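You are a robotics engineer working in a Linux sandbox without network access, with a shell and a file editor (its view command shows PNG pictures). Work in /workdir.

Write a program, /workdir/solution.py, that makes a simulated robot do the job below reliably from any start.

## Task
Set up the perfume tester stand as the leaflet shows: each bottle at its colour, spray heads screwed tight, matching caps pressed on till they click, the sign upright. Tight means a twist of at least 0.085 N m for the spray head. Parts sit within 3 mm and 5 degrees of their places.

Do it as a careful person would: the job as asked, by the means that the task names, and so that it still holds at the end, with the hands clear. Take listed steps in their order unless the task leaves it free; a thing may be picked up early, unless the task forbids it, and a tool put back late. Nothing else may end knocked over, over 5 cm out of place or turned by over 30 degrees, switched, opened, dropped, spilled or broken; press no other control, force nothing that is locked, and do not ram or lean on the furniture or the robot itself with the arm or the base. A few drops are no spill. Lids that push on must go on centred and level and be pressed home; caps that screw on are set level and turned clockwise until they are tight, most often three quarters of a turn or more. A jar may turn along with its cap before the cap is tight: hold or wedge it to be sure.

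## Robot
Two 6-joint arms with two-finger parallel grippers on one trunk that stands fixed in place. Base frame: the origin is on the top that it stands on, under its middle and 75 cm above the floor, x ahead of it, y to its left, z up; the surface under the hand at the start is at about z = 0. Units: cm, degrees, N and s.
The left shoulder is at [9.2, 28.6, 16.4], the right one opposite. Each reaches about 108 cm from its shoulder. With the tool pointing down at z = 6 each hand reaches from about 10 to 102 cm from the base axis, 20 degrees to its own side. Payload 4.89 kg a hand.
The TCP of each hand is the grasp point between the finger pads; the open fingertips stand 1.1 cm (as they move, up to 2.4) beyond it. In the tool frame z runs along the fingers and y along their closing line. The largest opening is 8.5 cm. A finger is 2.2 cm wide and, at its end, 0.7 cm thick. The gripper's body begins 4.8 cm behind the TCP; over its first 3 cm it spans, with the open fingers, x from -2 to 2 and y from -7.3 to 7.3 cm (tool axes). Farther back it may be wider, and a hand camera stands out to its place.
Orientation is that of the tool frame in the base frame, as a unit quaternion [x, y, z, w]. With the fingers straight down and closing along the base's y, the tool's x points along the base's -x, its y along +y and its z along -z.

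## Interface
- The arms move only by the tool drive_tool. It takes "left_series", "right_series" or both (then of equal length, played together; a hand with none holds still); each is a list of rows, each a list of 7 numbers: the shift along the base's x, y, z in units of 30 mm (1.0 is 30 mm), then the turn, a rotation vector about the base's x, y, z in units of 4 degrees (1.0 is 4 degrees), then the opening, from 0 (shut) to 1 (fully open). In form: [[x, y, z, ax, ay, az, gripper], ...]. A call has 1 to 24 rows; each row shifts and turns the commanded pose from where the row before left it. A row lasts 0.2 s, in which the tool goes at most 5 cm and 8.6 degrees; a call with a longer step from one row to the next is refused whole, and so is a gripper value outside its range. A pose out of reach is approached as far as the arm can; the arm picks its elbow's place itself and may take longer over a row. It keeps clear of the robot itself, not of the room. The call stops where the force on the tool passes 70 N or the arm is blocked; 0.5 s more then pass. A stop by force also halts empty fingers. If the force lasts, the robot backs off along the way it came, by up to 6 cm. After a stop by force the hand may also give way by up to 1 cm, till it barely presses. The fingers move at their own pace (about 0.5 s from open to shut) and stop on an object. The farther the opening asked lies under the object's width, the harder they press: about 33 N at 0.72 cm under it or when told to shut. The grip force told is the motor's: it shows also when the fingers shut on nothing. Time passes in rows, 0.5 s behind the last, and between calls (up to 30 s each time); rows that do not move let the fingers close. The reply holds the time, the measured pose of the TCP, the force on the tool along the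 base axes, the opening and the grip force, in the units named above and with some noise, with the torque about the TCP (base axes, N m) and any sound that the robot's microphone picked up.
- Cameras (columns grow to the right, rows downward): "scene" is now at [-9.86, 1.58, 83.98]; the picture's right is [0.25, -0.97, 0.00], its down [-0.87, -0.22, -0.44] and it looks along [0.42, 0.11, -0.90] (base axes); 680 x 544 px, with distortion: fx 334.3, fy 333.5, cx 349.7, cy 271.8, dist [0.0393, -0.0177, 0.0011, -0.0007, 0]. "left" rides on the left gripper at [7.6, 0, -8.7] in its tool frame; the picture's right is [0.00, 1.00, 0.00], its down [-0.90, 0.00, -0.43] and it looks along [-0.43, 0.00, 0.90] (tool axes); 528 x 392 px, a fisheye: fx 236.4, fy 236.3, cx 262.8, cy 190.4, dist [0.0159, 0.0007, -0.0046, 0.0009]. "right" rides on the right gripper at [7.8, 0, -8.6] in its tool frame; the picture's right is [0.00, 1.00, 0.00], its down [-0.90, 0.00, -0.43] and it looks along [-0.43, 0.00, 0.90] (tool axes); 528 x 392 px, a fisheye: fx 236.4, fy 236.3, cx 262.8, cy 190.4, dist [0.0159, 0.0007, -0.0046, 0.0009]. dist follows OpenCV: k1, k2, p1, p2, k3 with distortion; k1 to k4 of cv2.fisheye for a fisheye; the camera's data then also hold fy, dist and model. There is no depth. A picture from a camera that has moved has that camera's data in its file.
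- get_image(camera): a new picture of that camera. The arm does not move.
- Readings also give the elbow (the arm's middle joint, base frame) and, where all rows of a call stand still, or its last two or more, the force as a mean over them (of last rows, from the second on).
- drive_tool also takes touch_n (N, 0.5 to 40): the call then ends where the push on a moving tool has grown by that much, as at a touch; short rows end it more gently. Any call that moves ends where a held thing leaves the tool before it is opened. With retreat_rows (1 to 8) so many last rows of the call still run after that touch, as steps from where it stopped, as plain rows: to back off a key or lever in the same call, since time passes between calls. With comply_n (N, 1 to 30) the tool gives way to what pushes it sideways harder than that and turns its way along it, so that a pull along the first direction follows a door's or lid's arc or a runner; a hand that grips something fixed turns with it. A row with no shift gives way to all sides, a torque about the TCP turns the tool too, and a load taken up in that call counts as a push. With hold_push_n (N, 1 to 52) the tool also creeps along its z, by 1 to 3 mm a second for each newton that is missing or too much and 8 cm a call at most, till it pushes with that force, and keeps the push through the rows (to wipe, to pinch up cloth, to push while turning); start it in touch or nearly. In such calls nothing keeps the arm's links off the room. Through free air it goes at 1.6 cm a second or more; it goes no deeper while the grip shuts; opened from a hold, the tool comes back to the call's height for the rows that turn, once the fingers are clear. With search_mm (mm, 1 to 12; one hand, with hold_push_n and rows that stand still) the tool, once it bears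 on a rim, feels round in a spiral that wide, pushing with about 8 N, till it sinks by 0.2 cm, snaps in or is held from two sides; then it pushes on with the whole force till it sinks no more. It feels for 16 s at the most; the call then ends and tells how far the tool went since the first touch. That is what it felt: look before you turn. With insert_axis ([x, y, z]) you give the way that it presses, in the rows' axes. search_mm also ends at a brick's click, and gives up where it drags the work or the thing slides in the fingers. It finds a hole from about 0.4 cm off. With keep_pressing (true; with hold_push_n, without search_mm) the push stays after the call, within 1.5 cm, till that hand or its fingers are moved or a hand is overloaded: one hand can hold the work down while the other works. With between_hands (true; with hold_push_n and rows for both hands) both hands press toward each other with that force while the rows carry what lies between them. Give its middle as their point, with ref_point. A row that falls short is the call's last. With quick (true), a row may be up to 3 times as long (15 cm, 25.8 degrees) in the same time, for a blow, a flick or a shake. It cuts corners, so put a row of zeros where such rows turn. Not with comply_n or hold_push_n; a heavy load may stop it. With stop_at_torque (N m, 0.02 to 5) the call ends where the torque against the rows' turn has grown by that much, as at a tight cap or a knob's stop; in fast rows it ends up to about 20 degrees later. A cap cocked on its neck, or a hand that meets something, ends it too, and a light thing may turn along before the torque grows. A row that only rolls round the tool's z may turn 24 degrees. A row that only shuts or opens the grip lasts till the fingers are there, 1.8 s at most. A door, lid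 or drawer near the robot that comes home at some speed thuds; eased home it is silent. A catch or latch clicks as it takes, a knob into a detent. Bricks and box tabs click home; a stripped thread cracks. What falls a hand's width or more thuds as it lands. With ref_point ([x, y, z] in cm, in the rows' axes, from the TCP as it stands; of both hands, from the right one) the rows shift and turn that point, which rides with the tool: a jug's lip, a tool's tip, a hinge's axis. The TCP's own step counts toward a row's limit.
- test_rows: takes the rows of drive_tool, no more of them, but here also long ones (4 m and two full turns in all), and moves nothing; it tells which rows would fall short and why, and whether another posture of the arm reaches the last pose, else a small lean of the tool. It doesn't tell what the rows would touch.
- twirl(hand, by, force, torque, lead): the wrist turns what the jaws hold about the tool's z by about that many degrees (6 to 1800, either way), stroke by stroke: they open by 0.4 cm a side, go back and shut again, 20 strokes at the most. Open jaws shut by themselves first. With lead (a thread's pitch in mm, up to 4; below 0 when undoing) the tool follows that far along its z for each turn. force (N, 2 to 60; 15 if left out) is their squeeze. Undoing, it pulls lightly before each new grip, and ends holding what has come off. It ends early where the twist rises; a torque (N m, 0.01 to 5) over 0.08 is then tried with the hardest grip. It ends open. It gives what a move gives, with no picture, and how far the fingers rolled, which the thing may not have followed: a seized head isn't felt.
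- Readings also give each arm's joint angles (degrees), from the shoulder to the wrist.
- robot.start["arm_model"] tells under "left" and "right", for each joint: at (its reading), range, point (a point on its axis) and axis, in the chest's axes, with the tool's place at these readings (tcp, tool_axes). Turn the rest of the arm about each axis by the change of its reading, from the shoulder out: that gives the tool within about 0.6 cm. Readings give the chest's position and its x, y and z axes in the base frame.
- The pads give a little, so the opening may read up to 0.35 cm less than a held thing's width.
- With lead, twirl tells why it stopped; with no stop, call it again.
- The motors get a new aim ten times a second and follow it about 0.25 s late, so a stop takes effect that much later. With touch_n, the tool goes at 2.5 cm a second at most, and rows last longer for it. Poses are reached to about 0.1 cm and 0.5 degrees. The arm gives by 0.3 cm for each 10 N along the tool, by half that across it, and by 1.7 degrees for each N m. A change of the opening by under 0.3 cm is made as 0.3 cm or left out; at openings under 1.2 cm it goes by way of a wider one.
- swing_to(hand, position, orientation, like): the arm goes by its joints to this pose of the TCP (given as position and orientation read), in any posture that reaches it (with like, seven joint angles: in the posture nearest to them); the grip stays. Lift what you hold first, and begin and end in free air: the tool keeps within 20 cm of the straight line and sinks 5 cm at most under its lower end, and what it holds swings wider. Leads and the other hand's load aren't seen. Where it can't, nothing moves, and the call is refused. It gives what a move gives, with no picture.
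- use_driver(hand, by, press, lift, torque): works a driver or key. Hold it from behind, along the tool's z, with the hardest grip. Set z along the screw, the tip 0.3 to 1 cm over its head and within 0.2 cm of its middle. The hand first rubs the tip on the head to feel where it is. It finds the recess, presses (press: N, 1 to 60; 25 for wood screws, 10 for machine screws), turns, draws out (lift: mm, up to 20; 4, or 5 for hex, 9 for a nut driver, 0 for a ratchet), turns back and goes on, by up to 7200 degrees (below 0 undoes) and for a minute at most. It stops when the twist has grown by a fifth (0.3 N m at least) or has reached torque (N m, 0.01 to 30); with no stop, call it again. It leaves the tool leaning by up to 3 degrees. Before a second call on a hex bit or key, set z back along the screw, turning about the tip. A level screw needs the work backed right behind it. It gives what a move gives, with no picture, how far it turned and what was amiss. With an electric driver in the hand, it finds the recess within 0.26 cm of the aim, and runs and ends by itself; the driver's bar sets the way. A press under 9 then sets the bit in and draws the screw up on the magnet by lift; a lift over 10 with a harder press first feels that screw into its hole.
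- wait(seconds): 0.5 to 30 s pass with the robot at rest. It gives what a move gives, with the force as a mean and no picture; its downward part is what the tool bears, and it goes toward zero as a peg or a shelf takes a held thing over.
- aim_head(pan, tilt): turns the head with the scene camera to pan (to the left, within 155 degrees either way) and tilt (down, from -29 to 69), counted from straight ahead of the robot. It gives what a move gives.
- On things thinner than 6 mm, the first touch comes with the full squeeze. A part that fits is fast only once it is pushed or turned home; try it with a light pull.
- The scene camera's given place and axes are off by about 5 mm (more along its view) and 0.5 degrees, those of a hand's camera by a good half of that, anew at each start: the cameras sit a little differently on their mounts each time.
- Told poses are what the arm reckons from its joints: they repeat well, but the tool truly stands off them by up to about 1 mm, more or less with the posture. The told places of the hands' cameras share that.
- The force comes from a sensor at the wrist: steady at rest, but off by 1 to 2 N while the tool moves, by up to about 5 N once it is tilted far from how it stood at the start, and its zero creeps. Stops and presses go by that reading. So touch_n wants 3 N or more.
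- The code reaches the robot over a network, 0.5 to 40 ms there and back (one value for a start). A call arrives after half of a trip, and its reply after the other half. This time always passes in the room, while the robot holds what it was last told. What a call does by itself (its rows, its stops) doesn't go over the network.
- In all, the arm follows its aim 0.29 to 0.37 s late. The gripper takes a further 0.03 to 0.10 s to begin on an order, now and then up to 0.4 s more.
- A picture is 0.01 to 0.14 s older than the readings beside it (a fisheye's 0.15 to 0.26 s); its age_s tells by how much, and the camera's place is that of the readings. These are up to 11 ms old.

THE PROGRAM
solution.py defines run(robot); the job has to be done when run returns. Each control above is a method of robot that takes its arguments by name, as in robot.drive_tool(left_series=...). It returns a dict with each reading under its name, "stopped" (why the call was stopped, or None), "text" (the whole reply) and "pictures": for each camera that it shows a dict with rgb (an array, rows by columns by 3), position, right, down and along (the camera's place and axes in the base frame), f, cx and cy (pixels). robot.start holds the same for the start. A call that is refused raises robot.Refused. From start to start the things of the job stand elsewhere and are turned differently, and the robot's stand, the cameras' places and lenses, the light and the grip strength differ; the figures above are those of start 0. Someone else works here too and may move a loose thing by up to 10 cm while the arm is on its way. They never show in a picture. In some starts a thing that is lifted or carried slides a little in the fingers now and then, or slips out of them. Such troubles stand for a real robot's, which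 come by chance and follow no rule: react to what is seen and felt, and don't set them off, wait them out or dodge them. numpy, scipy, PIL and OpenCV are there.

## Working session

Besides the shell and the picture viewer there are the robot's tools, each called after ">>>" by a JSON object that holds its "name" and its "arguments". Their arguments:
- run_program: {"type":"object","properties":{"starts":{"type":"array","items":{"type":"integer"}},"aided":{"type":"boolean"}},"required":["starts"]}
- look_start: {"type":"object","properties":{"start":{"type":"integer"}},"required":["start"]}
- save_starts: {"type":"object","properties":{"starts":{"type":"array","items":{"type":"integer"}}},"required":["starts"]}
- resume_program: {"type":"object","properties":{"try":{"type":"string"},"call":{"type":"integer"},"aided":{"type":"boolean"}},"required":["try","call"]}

Start 0 reads:
time: 0.0
left_position: [49.8, 38.66, 33.01]
left_orientation: [0.0, 1.0, 0.0, 0.0]
left_force: [0.0, 0.0, 0.0]
left_torque: [0.0, 0.0, 0.0]
left_width: 8.51
left_grip_force: 0.1
left_joint angles: [-13.4, -10.0, 0.0, 101.5, 91.5, 90.0, -13.5]
left_elbow: [-1.0, 39.62, 58.31]
right_position: [54.6, -12.87, 30.46]
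right_orientation: [0.0, 1.0, 0.001, 0.0]
right_force: [0.0, 0.0, 0.0]
right_torque: [0.0, 0.0, 0.0]
right_width: 8.51
right_grip_force: 0.1
right_joint angles: [17.2, 8.1, 0.0, 87.4, 95.6, 89.9, 17.3]
right_elbow: [11.51, -39.5, 58.49]
chest position: [0.02, -0.01, 16.39]
chest axes: [[1.0, -0.0002, 0.0], [0.0002, 1.0, 0.0], [0.0, 0.0, 1.0]]
head pan, tilt: [14.4, 64.0]
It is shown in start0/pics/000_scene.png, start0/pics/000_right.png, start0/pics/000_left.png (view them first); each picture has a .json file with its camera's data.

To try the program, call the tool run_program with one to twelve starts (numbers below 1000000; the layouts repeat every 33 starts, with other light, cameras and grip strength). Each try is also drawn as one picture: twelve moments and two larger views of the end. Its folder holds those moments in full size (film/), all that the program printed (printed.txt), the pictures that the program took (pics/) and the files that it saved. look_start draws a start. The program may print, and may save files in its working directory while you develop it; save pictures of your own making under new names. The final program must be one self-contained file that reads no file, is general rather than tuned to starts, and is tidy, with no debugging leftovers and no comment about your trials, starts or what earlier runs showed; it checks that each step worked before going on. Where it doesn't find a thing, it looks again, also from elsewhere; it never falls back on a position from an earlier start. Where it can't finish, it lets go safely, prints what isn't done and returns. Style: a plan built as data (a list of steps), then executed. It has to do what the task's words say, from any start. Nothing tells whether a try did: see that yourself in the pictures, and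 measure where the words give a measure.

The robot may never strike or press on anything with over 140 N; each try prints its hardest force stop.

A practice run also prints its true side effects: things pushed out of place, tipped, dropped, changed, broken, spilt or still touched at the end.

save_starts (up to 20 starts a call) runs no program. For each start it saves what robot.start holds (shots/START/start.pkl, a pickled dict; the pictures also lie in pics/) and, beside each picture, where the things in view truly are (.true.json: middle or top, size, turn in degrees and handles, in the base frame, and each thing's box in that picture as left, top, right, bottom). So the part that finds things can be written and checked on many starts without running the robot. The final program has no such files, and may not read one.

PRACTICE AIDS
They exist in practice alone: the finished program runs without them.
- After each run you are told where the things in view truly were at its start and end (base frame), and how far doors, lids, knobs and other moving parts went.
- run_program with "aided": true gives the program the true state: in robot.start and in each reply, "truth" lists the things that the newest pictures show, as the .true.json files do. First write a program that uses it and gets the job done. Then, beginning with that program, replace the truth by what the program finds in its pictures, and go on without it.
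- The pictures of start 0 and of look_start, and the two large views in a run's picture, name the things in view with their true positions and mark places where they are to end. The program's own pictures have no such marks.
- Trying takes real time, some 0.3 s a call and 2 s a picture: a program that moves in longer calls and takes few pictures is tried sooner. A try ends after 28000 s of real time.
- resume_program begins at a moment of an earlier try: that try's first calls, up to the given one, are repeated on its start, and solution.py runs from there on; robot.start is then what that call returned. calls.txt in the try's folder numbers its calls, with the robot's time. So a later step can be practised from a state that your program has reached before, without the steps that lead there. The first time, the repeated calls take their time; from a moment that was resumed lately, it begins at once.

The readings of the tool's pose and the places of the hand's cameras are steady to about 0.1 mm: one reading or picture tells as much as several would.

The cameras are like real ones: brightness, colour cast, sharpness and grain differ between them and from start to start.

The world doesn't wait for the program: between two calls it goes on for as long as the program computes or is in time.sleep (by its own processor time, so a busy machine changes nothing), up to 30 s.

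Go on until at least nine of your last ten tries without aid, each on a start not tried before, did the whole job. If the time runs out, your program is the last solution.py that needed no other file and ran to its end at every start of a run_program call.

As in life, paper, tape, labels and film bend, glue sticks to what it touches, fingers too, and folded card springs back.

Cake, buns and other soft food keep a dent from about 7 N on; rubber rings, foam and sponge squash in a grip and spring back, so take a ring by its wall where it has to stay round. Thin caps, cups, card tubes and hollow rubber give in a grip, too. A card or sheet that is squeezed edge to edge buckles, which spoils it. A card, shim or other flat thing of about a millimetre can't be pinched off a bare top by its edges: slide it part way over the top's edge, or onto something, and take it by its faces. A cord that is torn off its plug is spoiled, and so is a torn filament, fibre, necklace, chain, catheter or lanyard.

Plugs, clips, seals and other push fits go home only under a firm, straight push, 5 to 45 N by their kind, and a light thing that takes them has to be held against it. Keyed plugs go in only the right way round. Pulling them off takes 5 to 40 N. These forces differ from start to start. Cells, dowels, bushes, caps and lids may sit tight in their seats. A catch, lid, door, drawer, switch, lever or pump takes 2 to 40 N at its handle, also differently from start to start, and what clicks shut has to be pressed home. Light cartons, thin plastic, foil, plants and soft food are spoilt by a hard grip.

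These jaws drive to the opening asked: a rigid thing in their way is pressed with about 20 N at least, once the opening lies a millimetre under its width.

```bash
cd /workdir; ls -laR . | head -60; cat start0/pics/*.json; nproc; free -g; python3 -c "import cv2, scipy, numpy; print(cv2.__version__, scipy.__version__, numpy.__version__)"; python3 --version; pip list 2>/dev/null
```

```text
.:
total 16
drwxr-xr-x  4 agent agent 4096 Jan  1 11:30 .
drwxr-xr-x 22 root  root  4096 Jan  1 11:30 ..
drwxr-xr-x  2 agent agent 4096 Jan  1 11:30 pics
drwxr-xr-x  3 agent agent 4096 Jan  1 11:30 start0

./pics:
total 8
drwxr-xr-x 2 agent agent 4096 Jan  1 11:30 .
drwxr-xr-x 4 agent agent 4096 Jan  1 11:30 ..

./start0:
total 12
drwxr-xr-x 3 agent agent 4096 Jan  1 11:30 .
drwxr-xr-x 4 agent agent 4096 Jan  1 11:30 ..
drwxr-xr-x 2 agent agent 4096 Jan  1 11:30 pics

./start0/pics:
total 1244
drwxr-xr-x 2 agent agent   4096 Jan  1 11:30 .
drwxr-xr-x 3 agent agent   4096 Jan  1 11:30 ..
-rw-r--r-- 1 agent agent    270 Jan  1  1970 000_left.json
-rw-r--r-- 1 agent agent 344886 Jan  1  1970 000_left.png
-rw-r--r-- 1 agent agent    271 Jan  1  1970 000_right.json
-rw-r--r-- 1 agent agent 322512 Jan  1  1970 000_right.png
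-rw-r--r-- 1 agent agent    273 Jan  1  1970 000_scene.json
-rw-r--r-- 1 agent agent 581426 Jan  1  1970 000_scene.png
{"position": [42.29, 38.65, 41.63], "right": [0.0017, 1.0, -0.0032], "down": [0.9027, -0.0001, 0.4303], "along": [0.4303, -0.0036, -0.9027], "f": 236.4, "cx": 262.8, "cy": 190.4, "fy": 236.3, "dist": [0.0159, 0.0007, -0.0046, 0.0009], "model": "fisheye", "age_s": 0.195}{"position": [46.83, -12.91, 39.18], "right": [0.0018, 1.0, -0.0012], "down": [0.9025, -0.0011, 0.4308], "along": [0.4308, -0.0018, -0.9025], "f": 236.4, "cx": 262.8, "cy": 190.4, "fy": 236.3, "dist": [0.0159, 0.0007, -0.0046, 0.0009], "model": "fisheye", "age_s": 0.222}{"position": [-9.86, 1.58, 83.98], "right": [0.2486, -0.9686, 0.0], "down": [-0.8708, -0.2235, -0.4378], "along": [0.4241, 0.1089, -0.8991], "f": 334.3, "cx": 349.7, "cy": 271.8, "fy": 333.5, "dist": [0.0393, -0.0177, 0.0011, -0.0007, 0], "model": "radial", "age_s": 0.032}2
               total        used        free      shared  buff/cache   available
Mem:               3           0           3           0           0           3
Swap:              0           0           0
4.12.0 1.16.1 2.3.5
Python 3.13.15
```

View /workdir/start0/pics/000_scene.png

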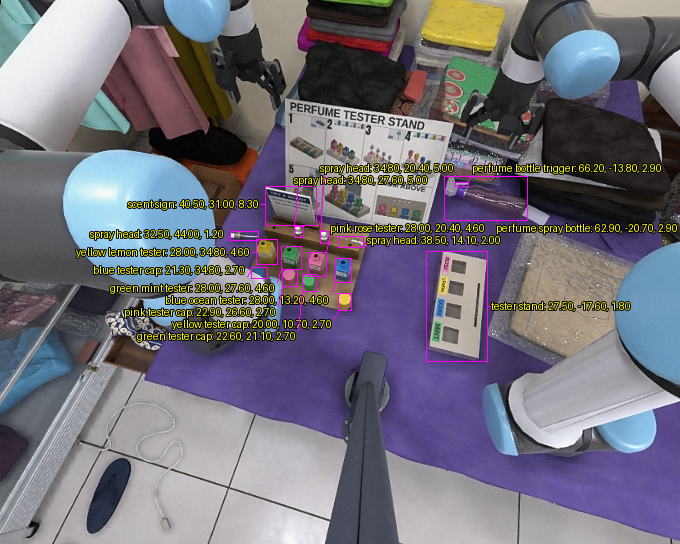

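View /workdir/start0/pics/000_right.png

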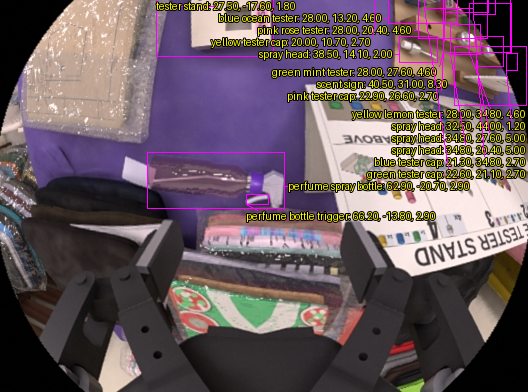

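View /workdir/start0/pics/000_left.png

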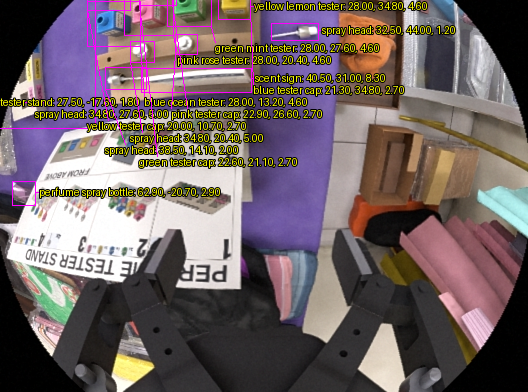

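>>> {"name": "save_starts", "arguments": {"starts": [0,1,2,3,4,5,6,7,8,9,10,11,12,13,14,15,16,17,18,19]}}

```text
shots/0: start.pkl, pics/000_scene.true.json, pics/000_right.true.json, pics/000_left.true.json
shots/1: start.pkl, pics/000_scene.true.json, pics/000_right.true.json, pics/000_left.true.json
shots/2: start.pkl, pics/000_scene.true.json, pics/000_right.true.json, pics/000_left.true.json
shots/3: start.pkl, pics/000_scene.true.json, pics/000_right.true.json, pics/000_left.true.json
shots/4: start.pkl, pics/000_scene.true.json, pics/000_right.true.json, pics/000_left.true.json
shots/5: start.pkl, pics/000_scene.true.json, pics/000_right.true.json, pics/000_left.true.json
shots/6: start.pkl, pics/000_scene.true.json, pics/000_right.true.json, pics/000_left.true.json
shots/7: start.pkl, pics/000_scene.true.json, pics/000_right.true.json, pics/000_left.true.json
shots/8: start.pkl, pics/000_scene.true.json, pics/000_right.true.json, pics/000_left.true.json
shots/9: start.pkl, pics/000_scene.true.json, pics/000_right.true.json, pics/000_left.true.json
shots/10: start.pkl, pics/000_scene.true.json, pics/000_right.true.json, pics/000_left.true.json
shots/11: start.pkl, pics/000_scene.true.json, pics/000_right.true.json, pics/000_left.true.json
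shots/12: start.pkl, pics/000_scene.true.json, pics/000_right.true.json, pics/000_left.true.json
shots/13: start.pkl, pics/000_scene.true.json, pics/000_right.true.json, pics/000_left.true.json
shots/14: start.pkl, pics/000_scene.true.json, pics/000_right.true.json, pics/000_left.true.json
shots/15: start.pkl, pics/000_scene.true.json, pics/000_right.true.json, pics/000_left.true.json
shots/16: start.pkl, pics/000_scene.true.json, pics/000_right.true.json, pics/000_left.true.json
shots/17: start.pkl, pics/000_scene.true.json, pics/000_right.true.json, pics/000_left.true.json
shots/18: start.pkl, pics/000_scene.true.json, pics/000_right.true.json, pics/000_left.true.json
shots/19: start.pkl, pics/000_scene.true.json, pics/000_right.true.json, pics/000_left.true.json
```

>>> {"name": "save_starts", "arguments": {"starts": [20,21,22,23,24,25,26,27,28,29,30,31,32]}}

```text
shots/20: start.pkl, pics/000_scene.true.json, pics/000_right.true.json, pics/000_left.true.json
shots/21: start.pkl, pics/000_scene.true.json, pics/000_right.true.json, pics/000_left.true.json
shots/22: start.pkl, pics/000_scene.true.json, pics/000_right.true.json, pics/000_left.true.json
shots/23: start.pkl, pics/000_scene.true.json, pics/000_right.true.json, pics/000_left.true.json
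shots/24: start.pkl, pics/000_scene.true.json, pics/000_right.true.json, pics/000_left.true.json
shots/25: start.pkl, pics/000_scene.true.json, pics/000_right.true.json, pics/000_left.true.json
shots/26: start.pkl, pics/000_scene.true.json, pics/000_right.true.json, pics/000_left.true.json
shots/27: start.pkl, pics/000_scene.true.json, pics/000_right.true.json, pics/000_left.true.json
shots/28: start.pkl, pics/000_scene.true.json, pics/000_right.true.json, pics/000_left.true.json
shots/29: start.pkl, pics/000_scene.true.json, pics/000_right.true.json, pics/000_left.true.json
shots/30: start.pkl, pics/000_scene.true.json, pics/000_right.true.json, pics/000_left.true.json
shots/31: start.pkl, pics/000_scene.true.json, pics/000_right.true.json, pics/000_left.true.json
shots/32: start.pkl, pics/000_scene.true.json, pics/000_right.true.json, pics/000_left.true.json
```

```bash
cd /workdir; ls -R shots/0; cat shots/0/pics/000_scene.true.json; python3 -c "
import pickle
d=pickle.load(open('shots/0/start.pkl','rb'))
for k,v in d.items():
    if k=='pictures':
        for c,p in v.items(): print(c,{a:(b if a!='rgb' else b.shape) for a,b in p.items()})
    else: print(k,':',v)
"
```

```text
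shots/0:
pics
start.pkl

shots/0/pics:
000_left.json
000_left.png
000_left.true.json
000_right.json
000_right.png
000_right.true.json
000_scene.json
000_scene.png
000_scene.true.json
{"time_s": 0.0, "things": [{"name": "tester stand", "centre": [27.5, -17.6, 1.8], "size": [27.0, 11.6, 3.6], "yaw": -179.0, "tilt": 0, "foot_top_z": [0.0, 3.6], "box": [426, 251, 487, 361]}, {"name": "pink rose tester", "centre": [28.0, 20.4, 4.6], "size": [3.6, 3.6, 7.6], "yaw": -90.0, "tilt": 0, "foot_top_z": [0.8, 8.4], "box": [308, 252, 326, 276]}, {"name": "yellow lemon tester", "centre": [28.0, 34.8, 4.6], "size": [3.6, 3.6, 7.6], "yaw": -90.0, "tilt": 0, "foot_top_z": [0.8, 8.4], "box": [256, 239, 277, 264]}, {"name": "blue ocean tester", "centre": [28.0, 13.2, 4.6], "size": [3.6, 3.6, 7.6], "yaw": -90.0, "tilt": 0, "foot_top_z": [0.8, 8.4], "box": [335, 258, 351, 282]}, {"name": "green mint tester", "centre": [28.0, 27.6, 4.6], "size": [3.6, 3.6, 7.6], "yaw": -90.0, "tilt": 0, "foot_top_z": [0.8, 8.4], "box": [281, 246, 301, 269]}, {"name": "scent sign", "centre": [40.5, 31.0, 8.3], "size": [12.0, 0.5, 15.0], "yaw": -90.0, "tilt": 4, "foot_top_z": [0.8, 15.8], "box": [265, 186, 316, 225]}, {"name": "spray head", "centre": [32.5, 44.0, 1.2], "size": [2.4, 2.4, 7.6], "yaw": -168.0, "tilt": 89, "foot_top_z": [-0.1, 2.4], "box": [230, 231, 258, 240]}, {"name": "pink tester cap", "centre": [22.9, 26.6, 2.7], "size": [3.3, 3.3, 3.8], "yaw": 102.0, "tilt": 0, "foot_top_z": [0.8, 4.6], "box": [282, 269, 297, 286]}, {"name": "spray head", "centre": [34.8, 27.6, 5.0], "size": [2.4, 2.4, 7.6], "yaw": -90.0, "tilt": 0, "foot_top_z": [1.2, 8.8], "box": [294, 226, 303, 237]}, {"name": "yellow tester cap", "centre": [20.0, 10.7, 2.7], "size": [3.3, 3.3, 3.8], "yaw": 35.0, "tilt": 0, "foot_top_z": [0.8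, 4.6], "box": [338, 293, 351, 310]}, {"name": "spray head", "centre": [34.8, 20.4, 5.0], "size": [2.4, 2.4, 7.6], "yaw": -90.0, "tilt": 0, "foot_top_z": [1.2, 8.8], "box": [320, 231, 329, 243]}, {"name": "blue tester cap", "centre": [21.3, 34.8, 2.7], "size": [3.3, 3.3, 3.8], "yaw": -90.0, "tilt": 0, "foot_top_z": [0.8, 4.6], "box": [251, 267, 267, 278]}, {"name": "spray head", "centre": [38.5, 14.1, 2.0], "size": [2.4, 2.4, 7.6], "yaw": -6.0, "tilt": 89, "foot_top_z": [0.7, 3.2], "box": [338, 236, 363, 247]}, {"name": "green tester cap", "centre": [22.6, 21.1, 2.7], "size": [3.3, 3.3, 3.8], "yaw": 126.0, "tilt": 0, "foot_top_z": [0.8, 4.6], "box": [302, 274, 316, 291]}, {"name": "perfume bottle trigger", "centre": [66.2, -13.8, 2.9], "moves": "turns", "axis": [0.0, 0.0, -1.0], "pivot": [65.8, -11.6, 2.9], "now": -0.0, "shut_open": [0.0, 16.0], "box": [455, 182, 468, 186]}, {"name": "perfume spray bottle", "centre": [62.9, -20.7, 2.9], "size": [6.8, 5.8, 23.2], "yaw": 173.0, "tilt": 90, "foot_top_z": [0.0, 5.8], "box": [444, 176, 527, 220]}]}stopped : None
text : time: 0.0
left_position: [49.8, 38.66, 33.01]
left_orientation: [0.0, 1.0, 0.0, 0.0]
left_force: [0.0, 0.0, 0.0]
left_torque: [0.0, 0.0, 0.0]
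left_width: 8.51
left_grip_force: 0.1
left_joint angles: [-13.4, -10.0, 0.0, 101.5, 91.5, 90.0, -13.5]
left_elbow: [-1.0, 39.62, 58.31]
right_position: [54.6, -12.87, 30.46]
right_orientation: [0.0, 1.0, 0.001, 0.0]
right_force: [0.0, 0.0, 0.0]
right_torque: [0.0, 0.0, 0.0]
right_width: 8.51
right_grip_force: 0.1
right_joint angles: [17.2, 8.1, 0.0, 87.4, 95.6, 89.9, 17.3]
right_elbow: [11.51, -39.5, 58.49]
chest position: [0.02, -0.01, 16.39]
chest axes: [[1.0, -0.0002, 0.0], [0.0002, 1.0, 0.0], [0.0, 0.0, 1.0]]
head pan, tilt: [14.4, 64.0]
time : 0.0
left_position : [49.8, 38.66, 33.01]
left_orientation : [0.0, 1.0, 0.0, 0.0]
left_force : [0.0, 0.0, 0.0]
left_torque : [0.0, 0.0, 0.0]
left_width : 8.51
left_grip_force : 0.1
left_joint angles : [-13.4, -10.0, 0.0, 101.5, 91.5, 90.0, -13.5]
left_elbow : [-1.0, 39.62, 58.31]
right_position : [54.6, -12.87, 30.46]
right_orientation : [0.0, 1.0, 0.001, 0.0]
right_force : [0.0, 0.0, 0.0]
right_torque : [0.0, 0.0, 0.0]
right_width : 8.51
right_grip_force : 0.1
right_joint angles : [17.2, 8.1, 0.0, 87.4, 95.6, 89.9, 17.3]
right_elbow : [11.51, -39.5, 58.49]
chest position : [0.02, -0.01, 16.39]
chest axes : [[1.0, -0.0002, 0.0], [0.0002, 1.0, 0.0], [0.0, 0.0, 1.0]]
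head pan, tilt : [14.4, 64.0]
scene {'position': array([-9.86,  1.58, 83.98]), 'right': array([ 0.2486, -0.9686,  0.    ]), 'down': array([-0.8708, -0.2235, -0.4378]), 'along': array([ 0.4241,  0.1089, -0.8991]), 'f': 334.3, 'cx': 349.7, 'cy': 271.8, 'fy': 333.5, 'dist': array([ 0.0393, -0.0177,  0.0011, -0.0007,  0.    ]), 'model': 'radial', 'age_s': 0.032, 'rgb': (544, 680, 3)}
right {'position': array([ 46.83, -12.91,  39.18]), 'right': array([ 0.0018,  1.    , -0.0012]), 'down': array([ 0.9025, -0.0011,  0.4308]), 'along': array([ 0.4308, -0.0018, -0.9025]), 'f': 236.4, 'cx': 262.8, 'cy': 190.4, 'fy': 236.3, 'dist': array([ 0.0159,  0.0007, -0.0046,  0.0009]), 'model': 'fisheye', 'age_s': 0.222, 'rgb': (392, 528, 3)}
left {'position': array([42.29, 38.65, 41.63]), 'right': array([ 0.0017,  1.    , -0.0032]), 'down': array([ 9.027e-01, -1.000e-04,  4.303e-01]), 'along': array([ 0.4303, -0.0036, -0.9027]), 'f': 236.4, 'cx': 262.8, 'cy': 190.4, 'fy': 236.3, 'dist': array([ 0.0159,  0.0007, -0.0046,  0.0009]), 'model': 'fisheye', 'age_s': 0.195, 'rgb': (392, 528, 3)}
arm_model : {'left': {'at': [-13.43, -9.98, 0.0, 101.5, 91.49, 89.96, -13.45], 'range': [[-170.0, 170.0], [-95.0, 112.0], [0.0, 0.0], [2.0, 164.0], [-66.0, 273.0], [-170.0, 170.0], [-175.0, 175.0]], 'point': [[6.0, 42.0, 0.0], [9.21, 28.58, 0.0], [9.21, 28.58, 0.0], [-1.0, 39.61, 41.86], [37.11, 48.71, 40.82], [40.06, 36.36, 40.82], [49.79, 38.67, 30.82]], 'axis': [[0.0, 0.0, -1.0], [-0.2323, 0.9727, 0.0], [0.0, 0.0, 0.0], [-0.2323, 0.9727, 0.0], [0.2323, -0.9727, 0.0], [0.9727, 0.2323, -0.0004], [0.0002, 0.0007, 1.0]], 'slides': [False, False, False, False, False, False, False], 'tcp': [49.78, 38.66, 16.61], 'tool_axes': [[-1.0, 0.0004, 0.0002], [0.0004, 1.0, -0.0007], [-0.0002, -0.0007, -1.0]]}, 'right': {'at':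 [17.25, 8.15, 0.0, 87.43, 95.61, 89.94, 17.28], 'range': [[-170.0, 170.0], [-95.0, 112.0], [0.0, 0.0], [2.0, 164.0], [-66.0, 273.0], [-170.0, 170.0], [-175.0, 175.0]], 'point': [[6.0, -42.0, 0.0], [1.91, -28.82, 0.0], [1.91, -28.82, 0.0], [11.55, -39.55, 42.07], [48.8, -27.98, 38.26], [45.04, -15.85, 38.26], [54.59, -12.87, 28.27]], 'axis': [[0.0, 0.0, 1.0], [-0.2965, 0.955, 0.0], [0.0, 0.0, 0.0], [-0.2965, 0.955, 0.0], [0.2965, -0.955, 0.0], [-0.955, -0.2965, -0.0006], [0.0003, 0.0011, -1.0]], 'slides': [False, False, False, False, False, False, False], 'tcp': [54.6, -12.85, 14.07], 'tool_axes': [[-1.0, 0.0006, -0.0003], [0.0006, 1.0, 0.0011], [0.0003, 0.0011, -1.0]]}}
```

```bash
cd /workdir; mkdir -p dev view; python3 -c "
import cv2,numpy as np
im=cv2.imread('shots/0/pics/000_scene.png')
c=im[85:375,215:505]
cv2.imwrite('view/a.png',cv2.resize(c,None,fx=4,fy=4,interpolation=cv2.INTER_CUBIC))
ims=[cv2.imread(f'shots/{i}/pics/000_scene.png') for i in range(1,7)]
cv2.imwrite('view/b.png',np.vstack([np.hstack(ims[:3]),np.hstack(ims[3:])]))
"
python3 -c "
import json,pickle
for i in range(33):
    d=json.load(open(f'shots/{i}/pics/000_scene.true.json'))
    s=pickle.load(open(f'shots/{i}/start.pkl','rb'))
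    print('==',i,s['left_position'],s['right_position'],s['head pan, tilt'],s['chest position'],s['pictures']['scene']['position'])
    if i<5:
      for t in d['things']: print('  ',t['name'],t['centre'],t.get('size'),t.get('yaw'),t.get('tilt'),t.get('foot_top_z'))
"
```

```text
== 0 [49.8, 38.66, 33.01] [54.6, -12.87, 30.46] [14.4, 64.0] [0.02, -0.01, 16.39] [-9.86  1.58 83.98]
   tester stand [27.5, -17.6, 1.8] [27.0, 11.6, 3.6] -179.0 0 [0.0, 3.6]
   pink rose tester [28.0, 20.4, 4.6] [3.6, 3.6, 7.6] -90.0 0 [0.8, 8.4]
   yellow lemon tester [28.0, 34.8, 4.6] [3.6, 3.6, 7.6] -90.0 0 [0.8, 8.4]
   blue ocean tester [28.0, 13.2, 4.6] [3.6, 3.6, 7.6] -90.0 0 [0.8, 8.4]
   green mint tester [28.0, 27.6, 4.6] [3.6, 3.6, 7.6] -90.0 0 [0.8, 8.4]
   scent sign [40.5, 31.0, 8.3] [12.0, 0.5, 15.0] -90.0 4 [0.8, 15.8]
   spray head [32.5, 44.0, 1.2] [2.4, 2.4, 7.6] -168.0 89 [-0.1, 2.4]
   pink tester cap [22.9, 26.6, 2.7] [3.3, 3.3, 3.8] 102.0 0 [0.8, 4.6]
   spray head [34.8, 27.6, 5.0] [2.4, 2.4, 7.6] -90.0 0 [1.2, 8.8]
   yellow tester cap [20.0, 10.7, 2.7] [3.3, 3.3, 3.8] 35.0 0 [0.8, 4.6]
   spray head [34.8, 20.4, 5.0] [2.4, 2.4, 7.6] -90.0 0 [1.2, 8.8]
   blue tester cap [21.3, 34.8, 2.7] [3.3, 3.3, 3.8] -90.0 0 [0.8, 4.6]
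   spray head [38.5, 14.1, 2.0] [2.4, 2.4, 7.6] -6.0 89 [0.7, 3.2]
   green tester cap [22.6, 21.1, 2.7] [3.3, 3.3, 3.8] 126.0 0 [0.8, 4.6]
   perfume bottle trigger [66.2, -13.8, 2.9] None None None None
   perfume spray bottle [62.9, -20.7, 2.9] [6.8, 5.8, 23.2] 173.0 90 [0.0, 5.8]
== 1 [56.85, 50.23, 26.92] [55.49, -8.17, 30.23] [12.1, 62.0] [-0.02, -0.01, 16.4] [-9.55  1.38 84.21]
   tester stand [29.1, -10.3, 1.8] [27.0, 11.6, 3.6] -105.0 0 [0.0, 3.6]
   pink rose tester [28.0, 20.4, 4.6] [3.6, 3.6, 7.6] -90.0 0 [0.8, 8.4]
   yellow lemon tester [29.2, 44.1, 1.8] [3.6, 3.6, 7.6] -87.0 90 [0.0, 3.6]
   blue ocean tester [31.4, 12.3, 4.6] [3.6, 3.6, 7.6] 12.0 0 [0.8, 8.4]
   green mint tester [29.4, 26.0, 4.6] [3.6, 3.6, 7.6] 65.0 0 [0.8, 8.4]
   scent sign [40.6, 31.0, 8.3] [12.0, 0.5, 15.0] -90.0 3 [0.8, 15.8]
   spray head [34.0, 38.4, 4.8] [2.4, 2.4, 7.6] -101.0 12 [0.8, 8.8]
   pink tester cap [21.5, 26.4, 2.7] [3.3, 3.3, 3.8] 81.0 0 [0.8, 4.6]
   spray head [34.8, 27.6, 5.0] [2.4, 2.4, 7.6] -90.0 0 [1.2, 8.8]
   yellow tester cap [20.2, 6.1, 1.6] [3.3, 3.3, 3.8] -171.0 90 [-0.4, 3.6]
   spray head [34.8, 20.4, 5.0] [2.4, 2.4, 7.6] -90.0 0 [1.2, 8.8]
   blue tester cap [22.8, 38.4, 2.7] [3.3, 3.3, 3.8] -180.0 0 [0.8, 4.6]
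   spray head [37.3, 10.8, 2.0] [2.4, 2.4, 7.6] 147.0 89 [0.7, 3.2]
   green tester cap [19.8, 19.2, 2.7] [3.3, 3.3, 3.8] 57.0 0 [0.8, 4.6]
   perfume bottle trigger [66.2, -13.8, 2.9] None None None None
   perfume spray bottle [62.9, -20.7, 2.9] [6.8, 5.8, 23.2] 173.0 90 [0.0, 5.8]
== 2 [35.09, 72.71, 29.83] [55.64, -7.29, 31.95] [16.7, 60.1] [0.01, 0.02, 16.42] [-9.45  1.96 84.44]
   tester stand [30.4, -9.5, 1.8] [27.0, 11.6, 3.6] -95.0 0 [0.0, 3.6]
   pink rose tester [26.6, 20.6, 4.6] [3.6, 3.6, 7.6] -84.0 0 [0.8, 8.4]
   yellow lemon tester [26.2, 44.9, 1.8] [3.6, 3.6, 7.6] -164.0 90 [0.0, 3.6]
   blue ocean tester [28.0, 13.2, 4.6] [3.6, 3.6, 7.6] -90.0 0 [0.8, 8.4]
   green mint tester [31.0, 31.0, 4.6] [3.6, 3.6, 7.6] -145.0 0 [0.8, 8.4]
   scent sign [40.6, 31.0, 8.3] [12.0, 0.5, 15.0] -90.0 4 [0.8, 15.8]
   spray head [34.2, 44.5, 1.2] [2.4, 2.4, 7.6] -24.0 89 [-0.1, 2.4]
   pink tester cap [21.8, 31.4, 2.7] [3.3, 3.3, 3.8] -94.0 0 [0.8, 4.6]
   spray head [31.6, 25.2, 2.0] [2.4, 2.4, 7.6] -6.0 89 [0.7, 3.2]
   yellow tester cap [21.3, 13.2, 2.7] [3.3, 3.3, 3.8] -90.0 0 [0.8, 4.6]
   spray head [34.8, 20.4, 5.0] [2.4, 2.4, 7.6] -90.0 0 [1.2, 8.8]
   blue tester cap [21.1, 42.9, 1.6] [3.3, 3.3, 3.8] 18.0 88 [-0.6, 3.8]
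   spray head [37.6, 14.7, 2.0] [2.4, 2.4, 7.6] 5.0 89 [0.7, 3.2]
   green tester cap [21.3, 20.4, 2.7] [3.3, 3.3, 3.8] -90.0 0 [0.8, 4.6]
   perfume bottle trigger [66.2, -13.8, 2.9] None None None None
   perfume spray bottle [62.9, -20.7, 2.9] [6.8, 5.8, 23.2] 173.0 90 [0.0, 5.8]
== 3 [46.05, 42.69, 33.73] [47.39, -2.3, 35.77] [5.2, 63.1] [-0.01, -0.02, 16.4] [-9.56  0.58 84.09]
   tester stand [29.3, -9.6, 1.8] [27.0, 11.6, 3.6] -55.0 0 [0.0, 3.6]
   pink rose tester [28.0, 20.4, 4.6] [3.6, 3.6, 7.6] -90.0 0 [0.8, 8.4]
   yellow lemon tester [28.0, 34.8, 4.6] [3.6, 3.6, 7.6] -90.0 0 [0.8, 8.4]
   blue ocean tester [28.0, 13.2, 4.6] [3.6, 3.6, 7.6] -90.0 0 [0.8, 8.4]
   green mint tester [30.0, 28.8, 4.6] [3.6, 3.6, 7.6] 28.0 0 [0.8, 8.4]
   scent sign [40.5, 31.0, 8.3] [12.0, 0.5, 15.0] -90.0 4 [0.8, 15.8]
   spray head [34.5, 41.2, 1.1] [2.4, 2.4, 7.6] -37.0 83 [-0.6, 2.7]
   pink tester cap [21.3, 27.6, 2.7] [3.3, 3.3, 3.8] -90.0 0 [0.8, 4.6]
   spray head [34.8, 27.6, 5.0] [2.4, 2.4, 7.6] -90.0 0 [1.2, 8.8]
   yellow tester cap [21.3, 13.2, 2.7] [3.3, 3.3, 3.8] -90.0 0 [0.8, 4.6]
   spray head [37.7, 18.3, 2.0] [2.4, 2.4, 7.6] 169.0 89 [0.7, 3.2]
   blue tester cap [25.3, 40.1, 1.9] [3.3, 3.3, 3.8] -107.0 0 [0.0, 3.8]
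   spray head [38.2, 13.5, 2.0] [2.4, 2.4, 7.6] 169.0 89 [0.7, 3.2]
   green tester cap [20.2, 21.8, 2.7] [3.3, 3.3, 3.8] 162.0 0 [0.8, 4.6]
   tester stand leaflet [56.0, 15.0, 13.3] [42.0, 19.3, 26.5] -90.0 0 [0.0, 26.5]
   tester parts board [30.5, 24.0, 2.9] [29.0, 25.0, 5.8] -90.0 0 [0.0, 5.8]
== 4 [46.21, 45.37, 25.61] [47.35, -1.75, 34.73] [15.1, 63.3] [-0.0, 0.01, 16.4] [-9.79  1.68 84.07]
   tester stand [28.5, -9.3, 1.8] [27.0, 11.6, 3.6] -29.0 0 [0.0, 3.6]
   pink rose tester [28.0, 20.4, 4.6] [3.6, 3.6, 7.6] -90.0 0 [0.8, 8.4]
   yellow lemon tester [28.7, 38.2, 4.6] [3.6, 3.6, 7.6] 153.0 0 [0.8, 8.4]
   blue ocean tester [28.0, 13.2, 4.6] [3.6, 3.6, 7.6] -90.0 0 [0.8, 8.4]
   green mint tester [26.3, 30.0, 4.6] [3.6, 3.6, 7.6] 79.0 0 [0.8, 8.4]
   scent sign [40.5, 31.0, 8.3] [12.0, 0.5, 15.0] -90.0 4 [0.8, 15.8]
   spray head [37.1, 39.5, 1.2] [2.4, 2.4, 7.6] -108.0 89 [-0.6, 2.9]
   pink tester cap [21.3, 27.6, 2.7] [3.3, 3.3, 3.8] -90.0 0 [0.8, 4.6]
   spray head [34.8, 27.6, 5.0] [2.4, 2.4, 7.6] -90.0 0 [1.2, 8.8]
   yellow tester cap [18.6, 6.9, 1.9] [3.3, 3.3, 3.8] 72.0 0 [0.0, 3.8]
   spray head [38.0, 21.2, 2.0] [2.4, 2.4, 7.6] 20.0 89 [0.7, 3.2]
   blue tester cap [21.3, 34.8, 2.7] [3.3, 3.3, 3.8] -90.0 0 [0.8, 4.6]
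   spray head [37.7, 9.4, 2.0] [2.4, 2.4, 7.6] 103.0 89 [0.7, 3.2]
   green tester cap [21.3, 20.4, 2.7] [3.3, 3.3, 3.8] -90.0 0 [0.8, 4.6]
   tester stand leaflet [55.3, 14.8, 13.3] [42.0, 19.3, 26.5] -92.0 0 [0.0, 26.5]
   tester parts board [30.5, 24.0, 2.9] [29.0, 25.0, 5.8] -90.0 0 [0.0, 5.8]
== 5 [59.44, 38.6, 30.07] [54.46, -13.39, 31.76] [12.2, 65.6] [-0.01, -0.01, 16.41] [-10.     1.3   83.82]
== 6 [56.02, 47.01, 25.08] [56.0, -3.48, 31.51] [18.2, 56.0] [0.01, -0.0, 16.41] [-8.87  2.34 84.65]
== 7 [35.36, 72.42, 33.42] [55.56, -7.82, 29.63] [21.8, 60.2] [0.01, 0.01, 16.41] [-9.67  2.54 84.43]
== 8 [63.19, 48.74, 31.86] [55.05, -10.8, 27.96] [14.3, 68.8] [-0.01, 0.0, 16.4] [-10.46   1.41  83.49]
== 9 [47.69, 37.09, 29.79] [54.43, -13.45, 33.23] [6.7, 60.7] [-0.0, 0.01, 16.4] [-9.28  0.78 84.37]
== 10 [49.47, 38.5, 28.48] [55.68, -6.73, 27.94] [8.3, 61.6] [-0.01, 0.01, 16.4] [-9.43  0.97 84.26]
== 11 [63.63, 49.04, 26.84] [54.97, -11.44, 31.71] [21.9, 65.8] [0.0, 0.02, 16.4] [-10.32   2.28  83.8 ]
== 12 [66.01, 46.01, 30.61] [56.04, -2.02, 30.51] [10.8, 62.2] [0.01, -0.01, 16.38] [-9.55  1.24 84.19]
== 13 [60.49, 49.64, 30.57] [55.92, -4.37, 28.89] [16.2, 64.3] [0.0, 0.0, 16.41] [-9.93  1.76 83.96]
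== 14 [57.08, 43.99, 30.77] [55.6, -7.36, 26.01] [13.7, 65.6] [-0.02, 0.01, 16.42] [-10.04   1.46  83.81]
== 15 [61.91, 47.77, 29.16] [55.13, -10.39, 30.1] [5.1, 62.4] [-0.01, 0.0, 16.4] [-9.47  0.58 84.17]
== 16 [53.38, 46.11, 28.42] [55.88, -5.32, 26.33] [17.4, 62.4] [0.0, -0.02, 16.39] [-9.75  1.96 84.17]
== 17 [51.17, 43.64, 30.89] [55.95, -3.45, 26.45] [26.4, 59.1] [0.02, -0.0, 16.38] [-9.78  3.09 84.55]
== 18 [57.73, 43.95, 36.01] [55.01, -11.06, 28.82] [15.0, 59.5] [0.0, 0.0, 16.41] [-9.33  1.79 84.51]
== 19 [56.64, 49.42, 29.99] [55.98, -3.45, 25.24] [10.9, 64.3] [0.01, -0.02, 16.4] [-9.8   1.2  83.96]
== 20 [55.04, 48.66, 33.32] [54.74, -12.16, 27.93] [16.5, 58.6] [-0.01, 0.01, 16.38] [-9.28  1.99 84.62]
== 21 [52.21, 51.31, 29.73] [56.13, -0.88, 32.72] [13.1, 62.4] [-0.0, -0.0, 16.39] [-9.63  1.48 84.17]
== 22 [62.42, 43.9, 32.93] [47.34, -3.18, 29.16] [10.0, 51.0] [-0.0, 0.02, 16.41] [-8.29  1.37 85.61]
== 23 [55.87, 46.77, 31.61] [46.83, -7.9, 35.08] [10.9, 64.9] [-0.0, 0.0, 16.39] [-9.88  1.18 83.89]
== 24 [57.25, 49.15, 29.96] [54.49, -13.46, 34.6] [1.7, 65.0] [-0.02, -0.0, 16.38] [-9.78  0.19 83.88]
== 25 [61.55, 52.23, 26.41] [55.88, -4.5, 28.11] [14.2, 63.3] [-0.0, -0.0, 16.41] [-9.76  1.59 84.07]
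== 26 [57.39, 41.34, 32.02] [56.09, -0.08, 32.32] [8.3, 61.1] [0.02, -0.01, 16.4] [-9.37  0.97 84.31]
== 27 [57.19, 44.23, 29.27] [55.4, -8.86, 31.87] [9.1, 66.0] [-0.0, -0.0, 16.4] [-9.99  0.96 83.77]
== 28 [44.4, 44.31, 28.03] [38.9, -0.42, 35.58] [17.6, 63.0] [0.01, 0.0, 16.41] [-9.83  1.97 84.1 ]
== 29 [51.6, 47.87, 33.65] [56.06, -2.35, 31.43] [8.2, 63.9] [0.01, -0.01, 16.39] [-9.7   0.91 84.  ]
== 30 [39.41, 44.57, 33.2] [38.81, 1.34, 33.44] [12.6, 61.2] [0.01, 0.01, 16.41] [-9.46  1.46 84.31]
== 31 [55.05, 30.92, 31.45] [53.78, -16.02, 34.98] [3.8, 58.8] [0.0, -0.01, 16.4] [-9.04  0.46 84.59]
== 32 [52.75, 41.41, 29.45] [55.7, -6.93, 32.58] [11.4, 60.8] [-0.02, -0.0, 16.43] [-9.39  1.34 84.35]
```

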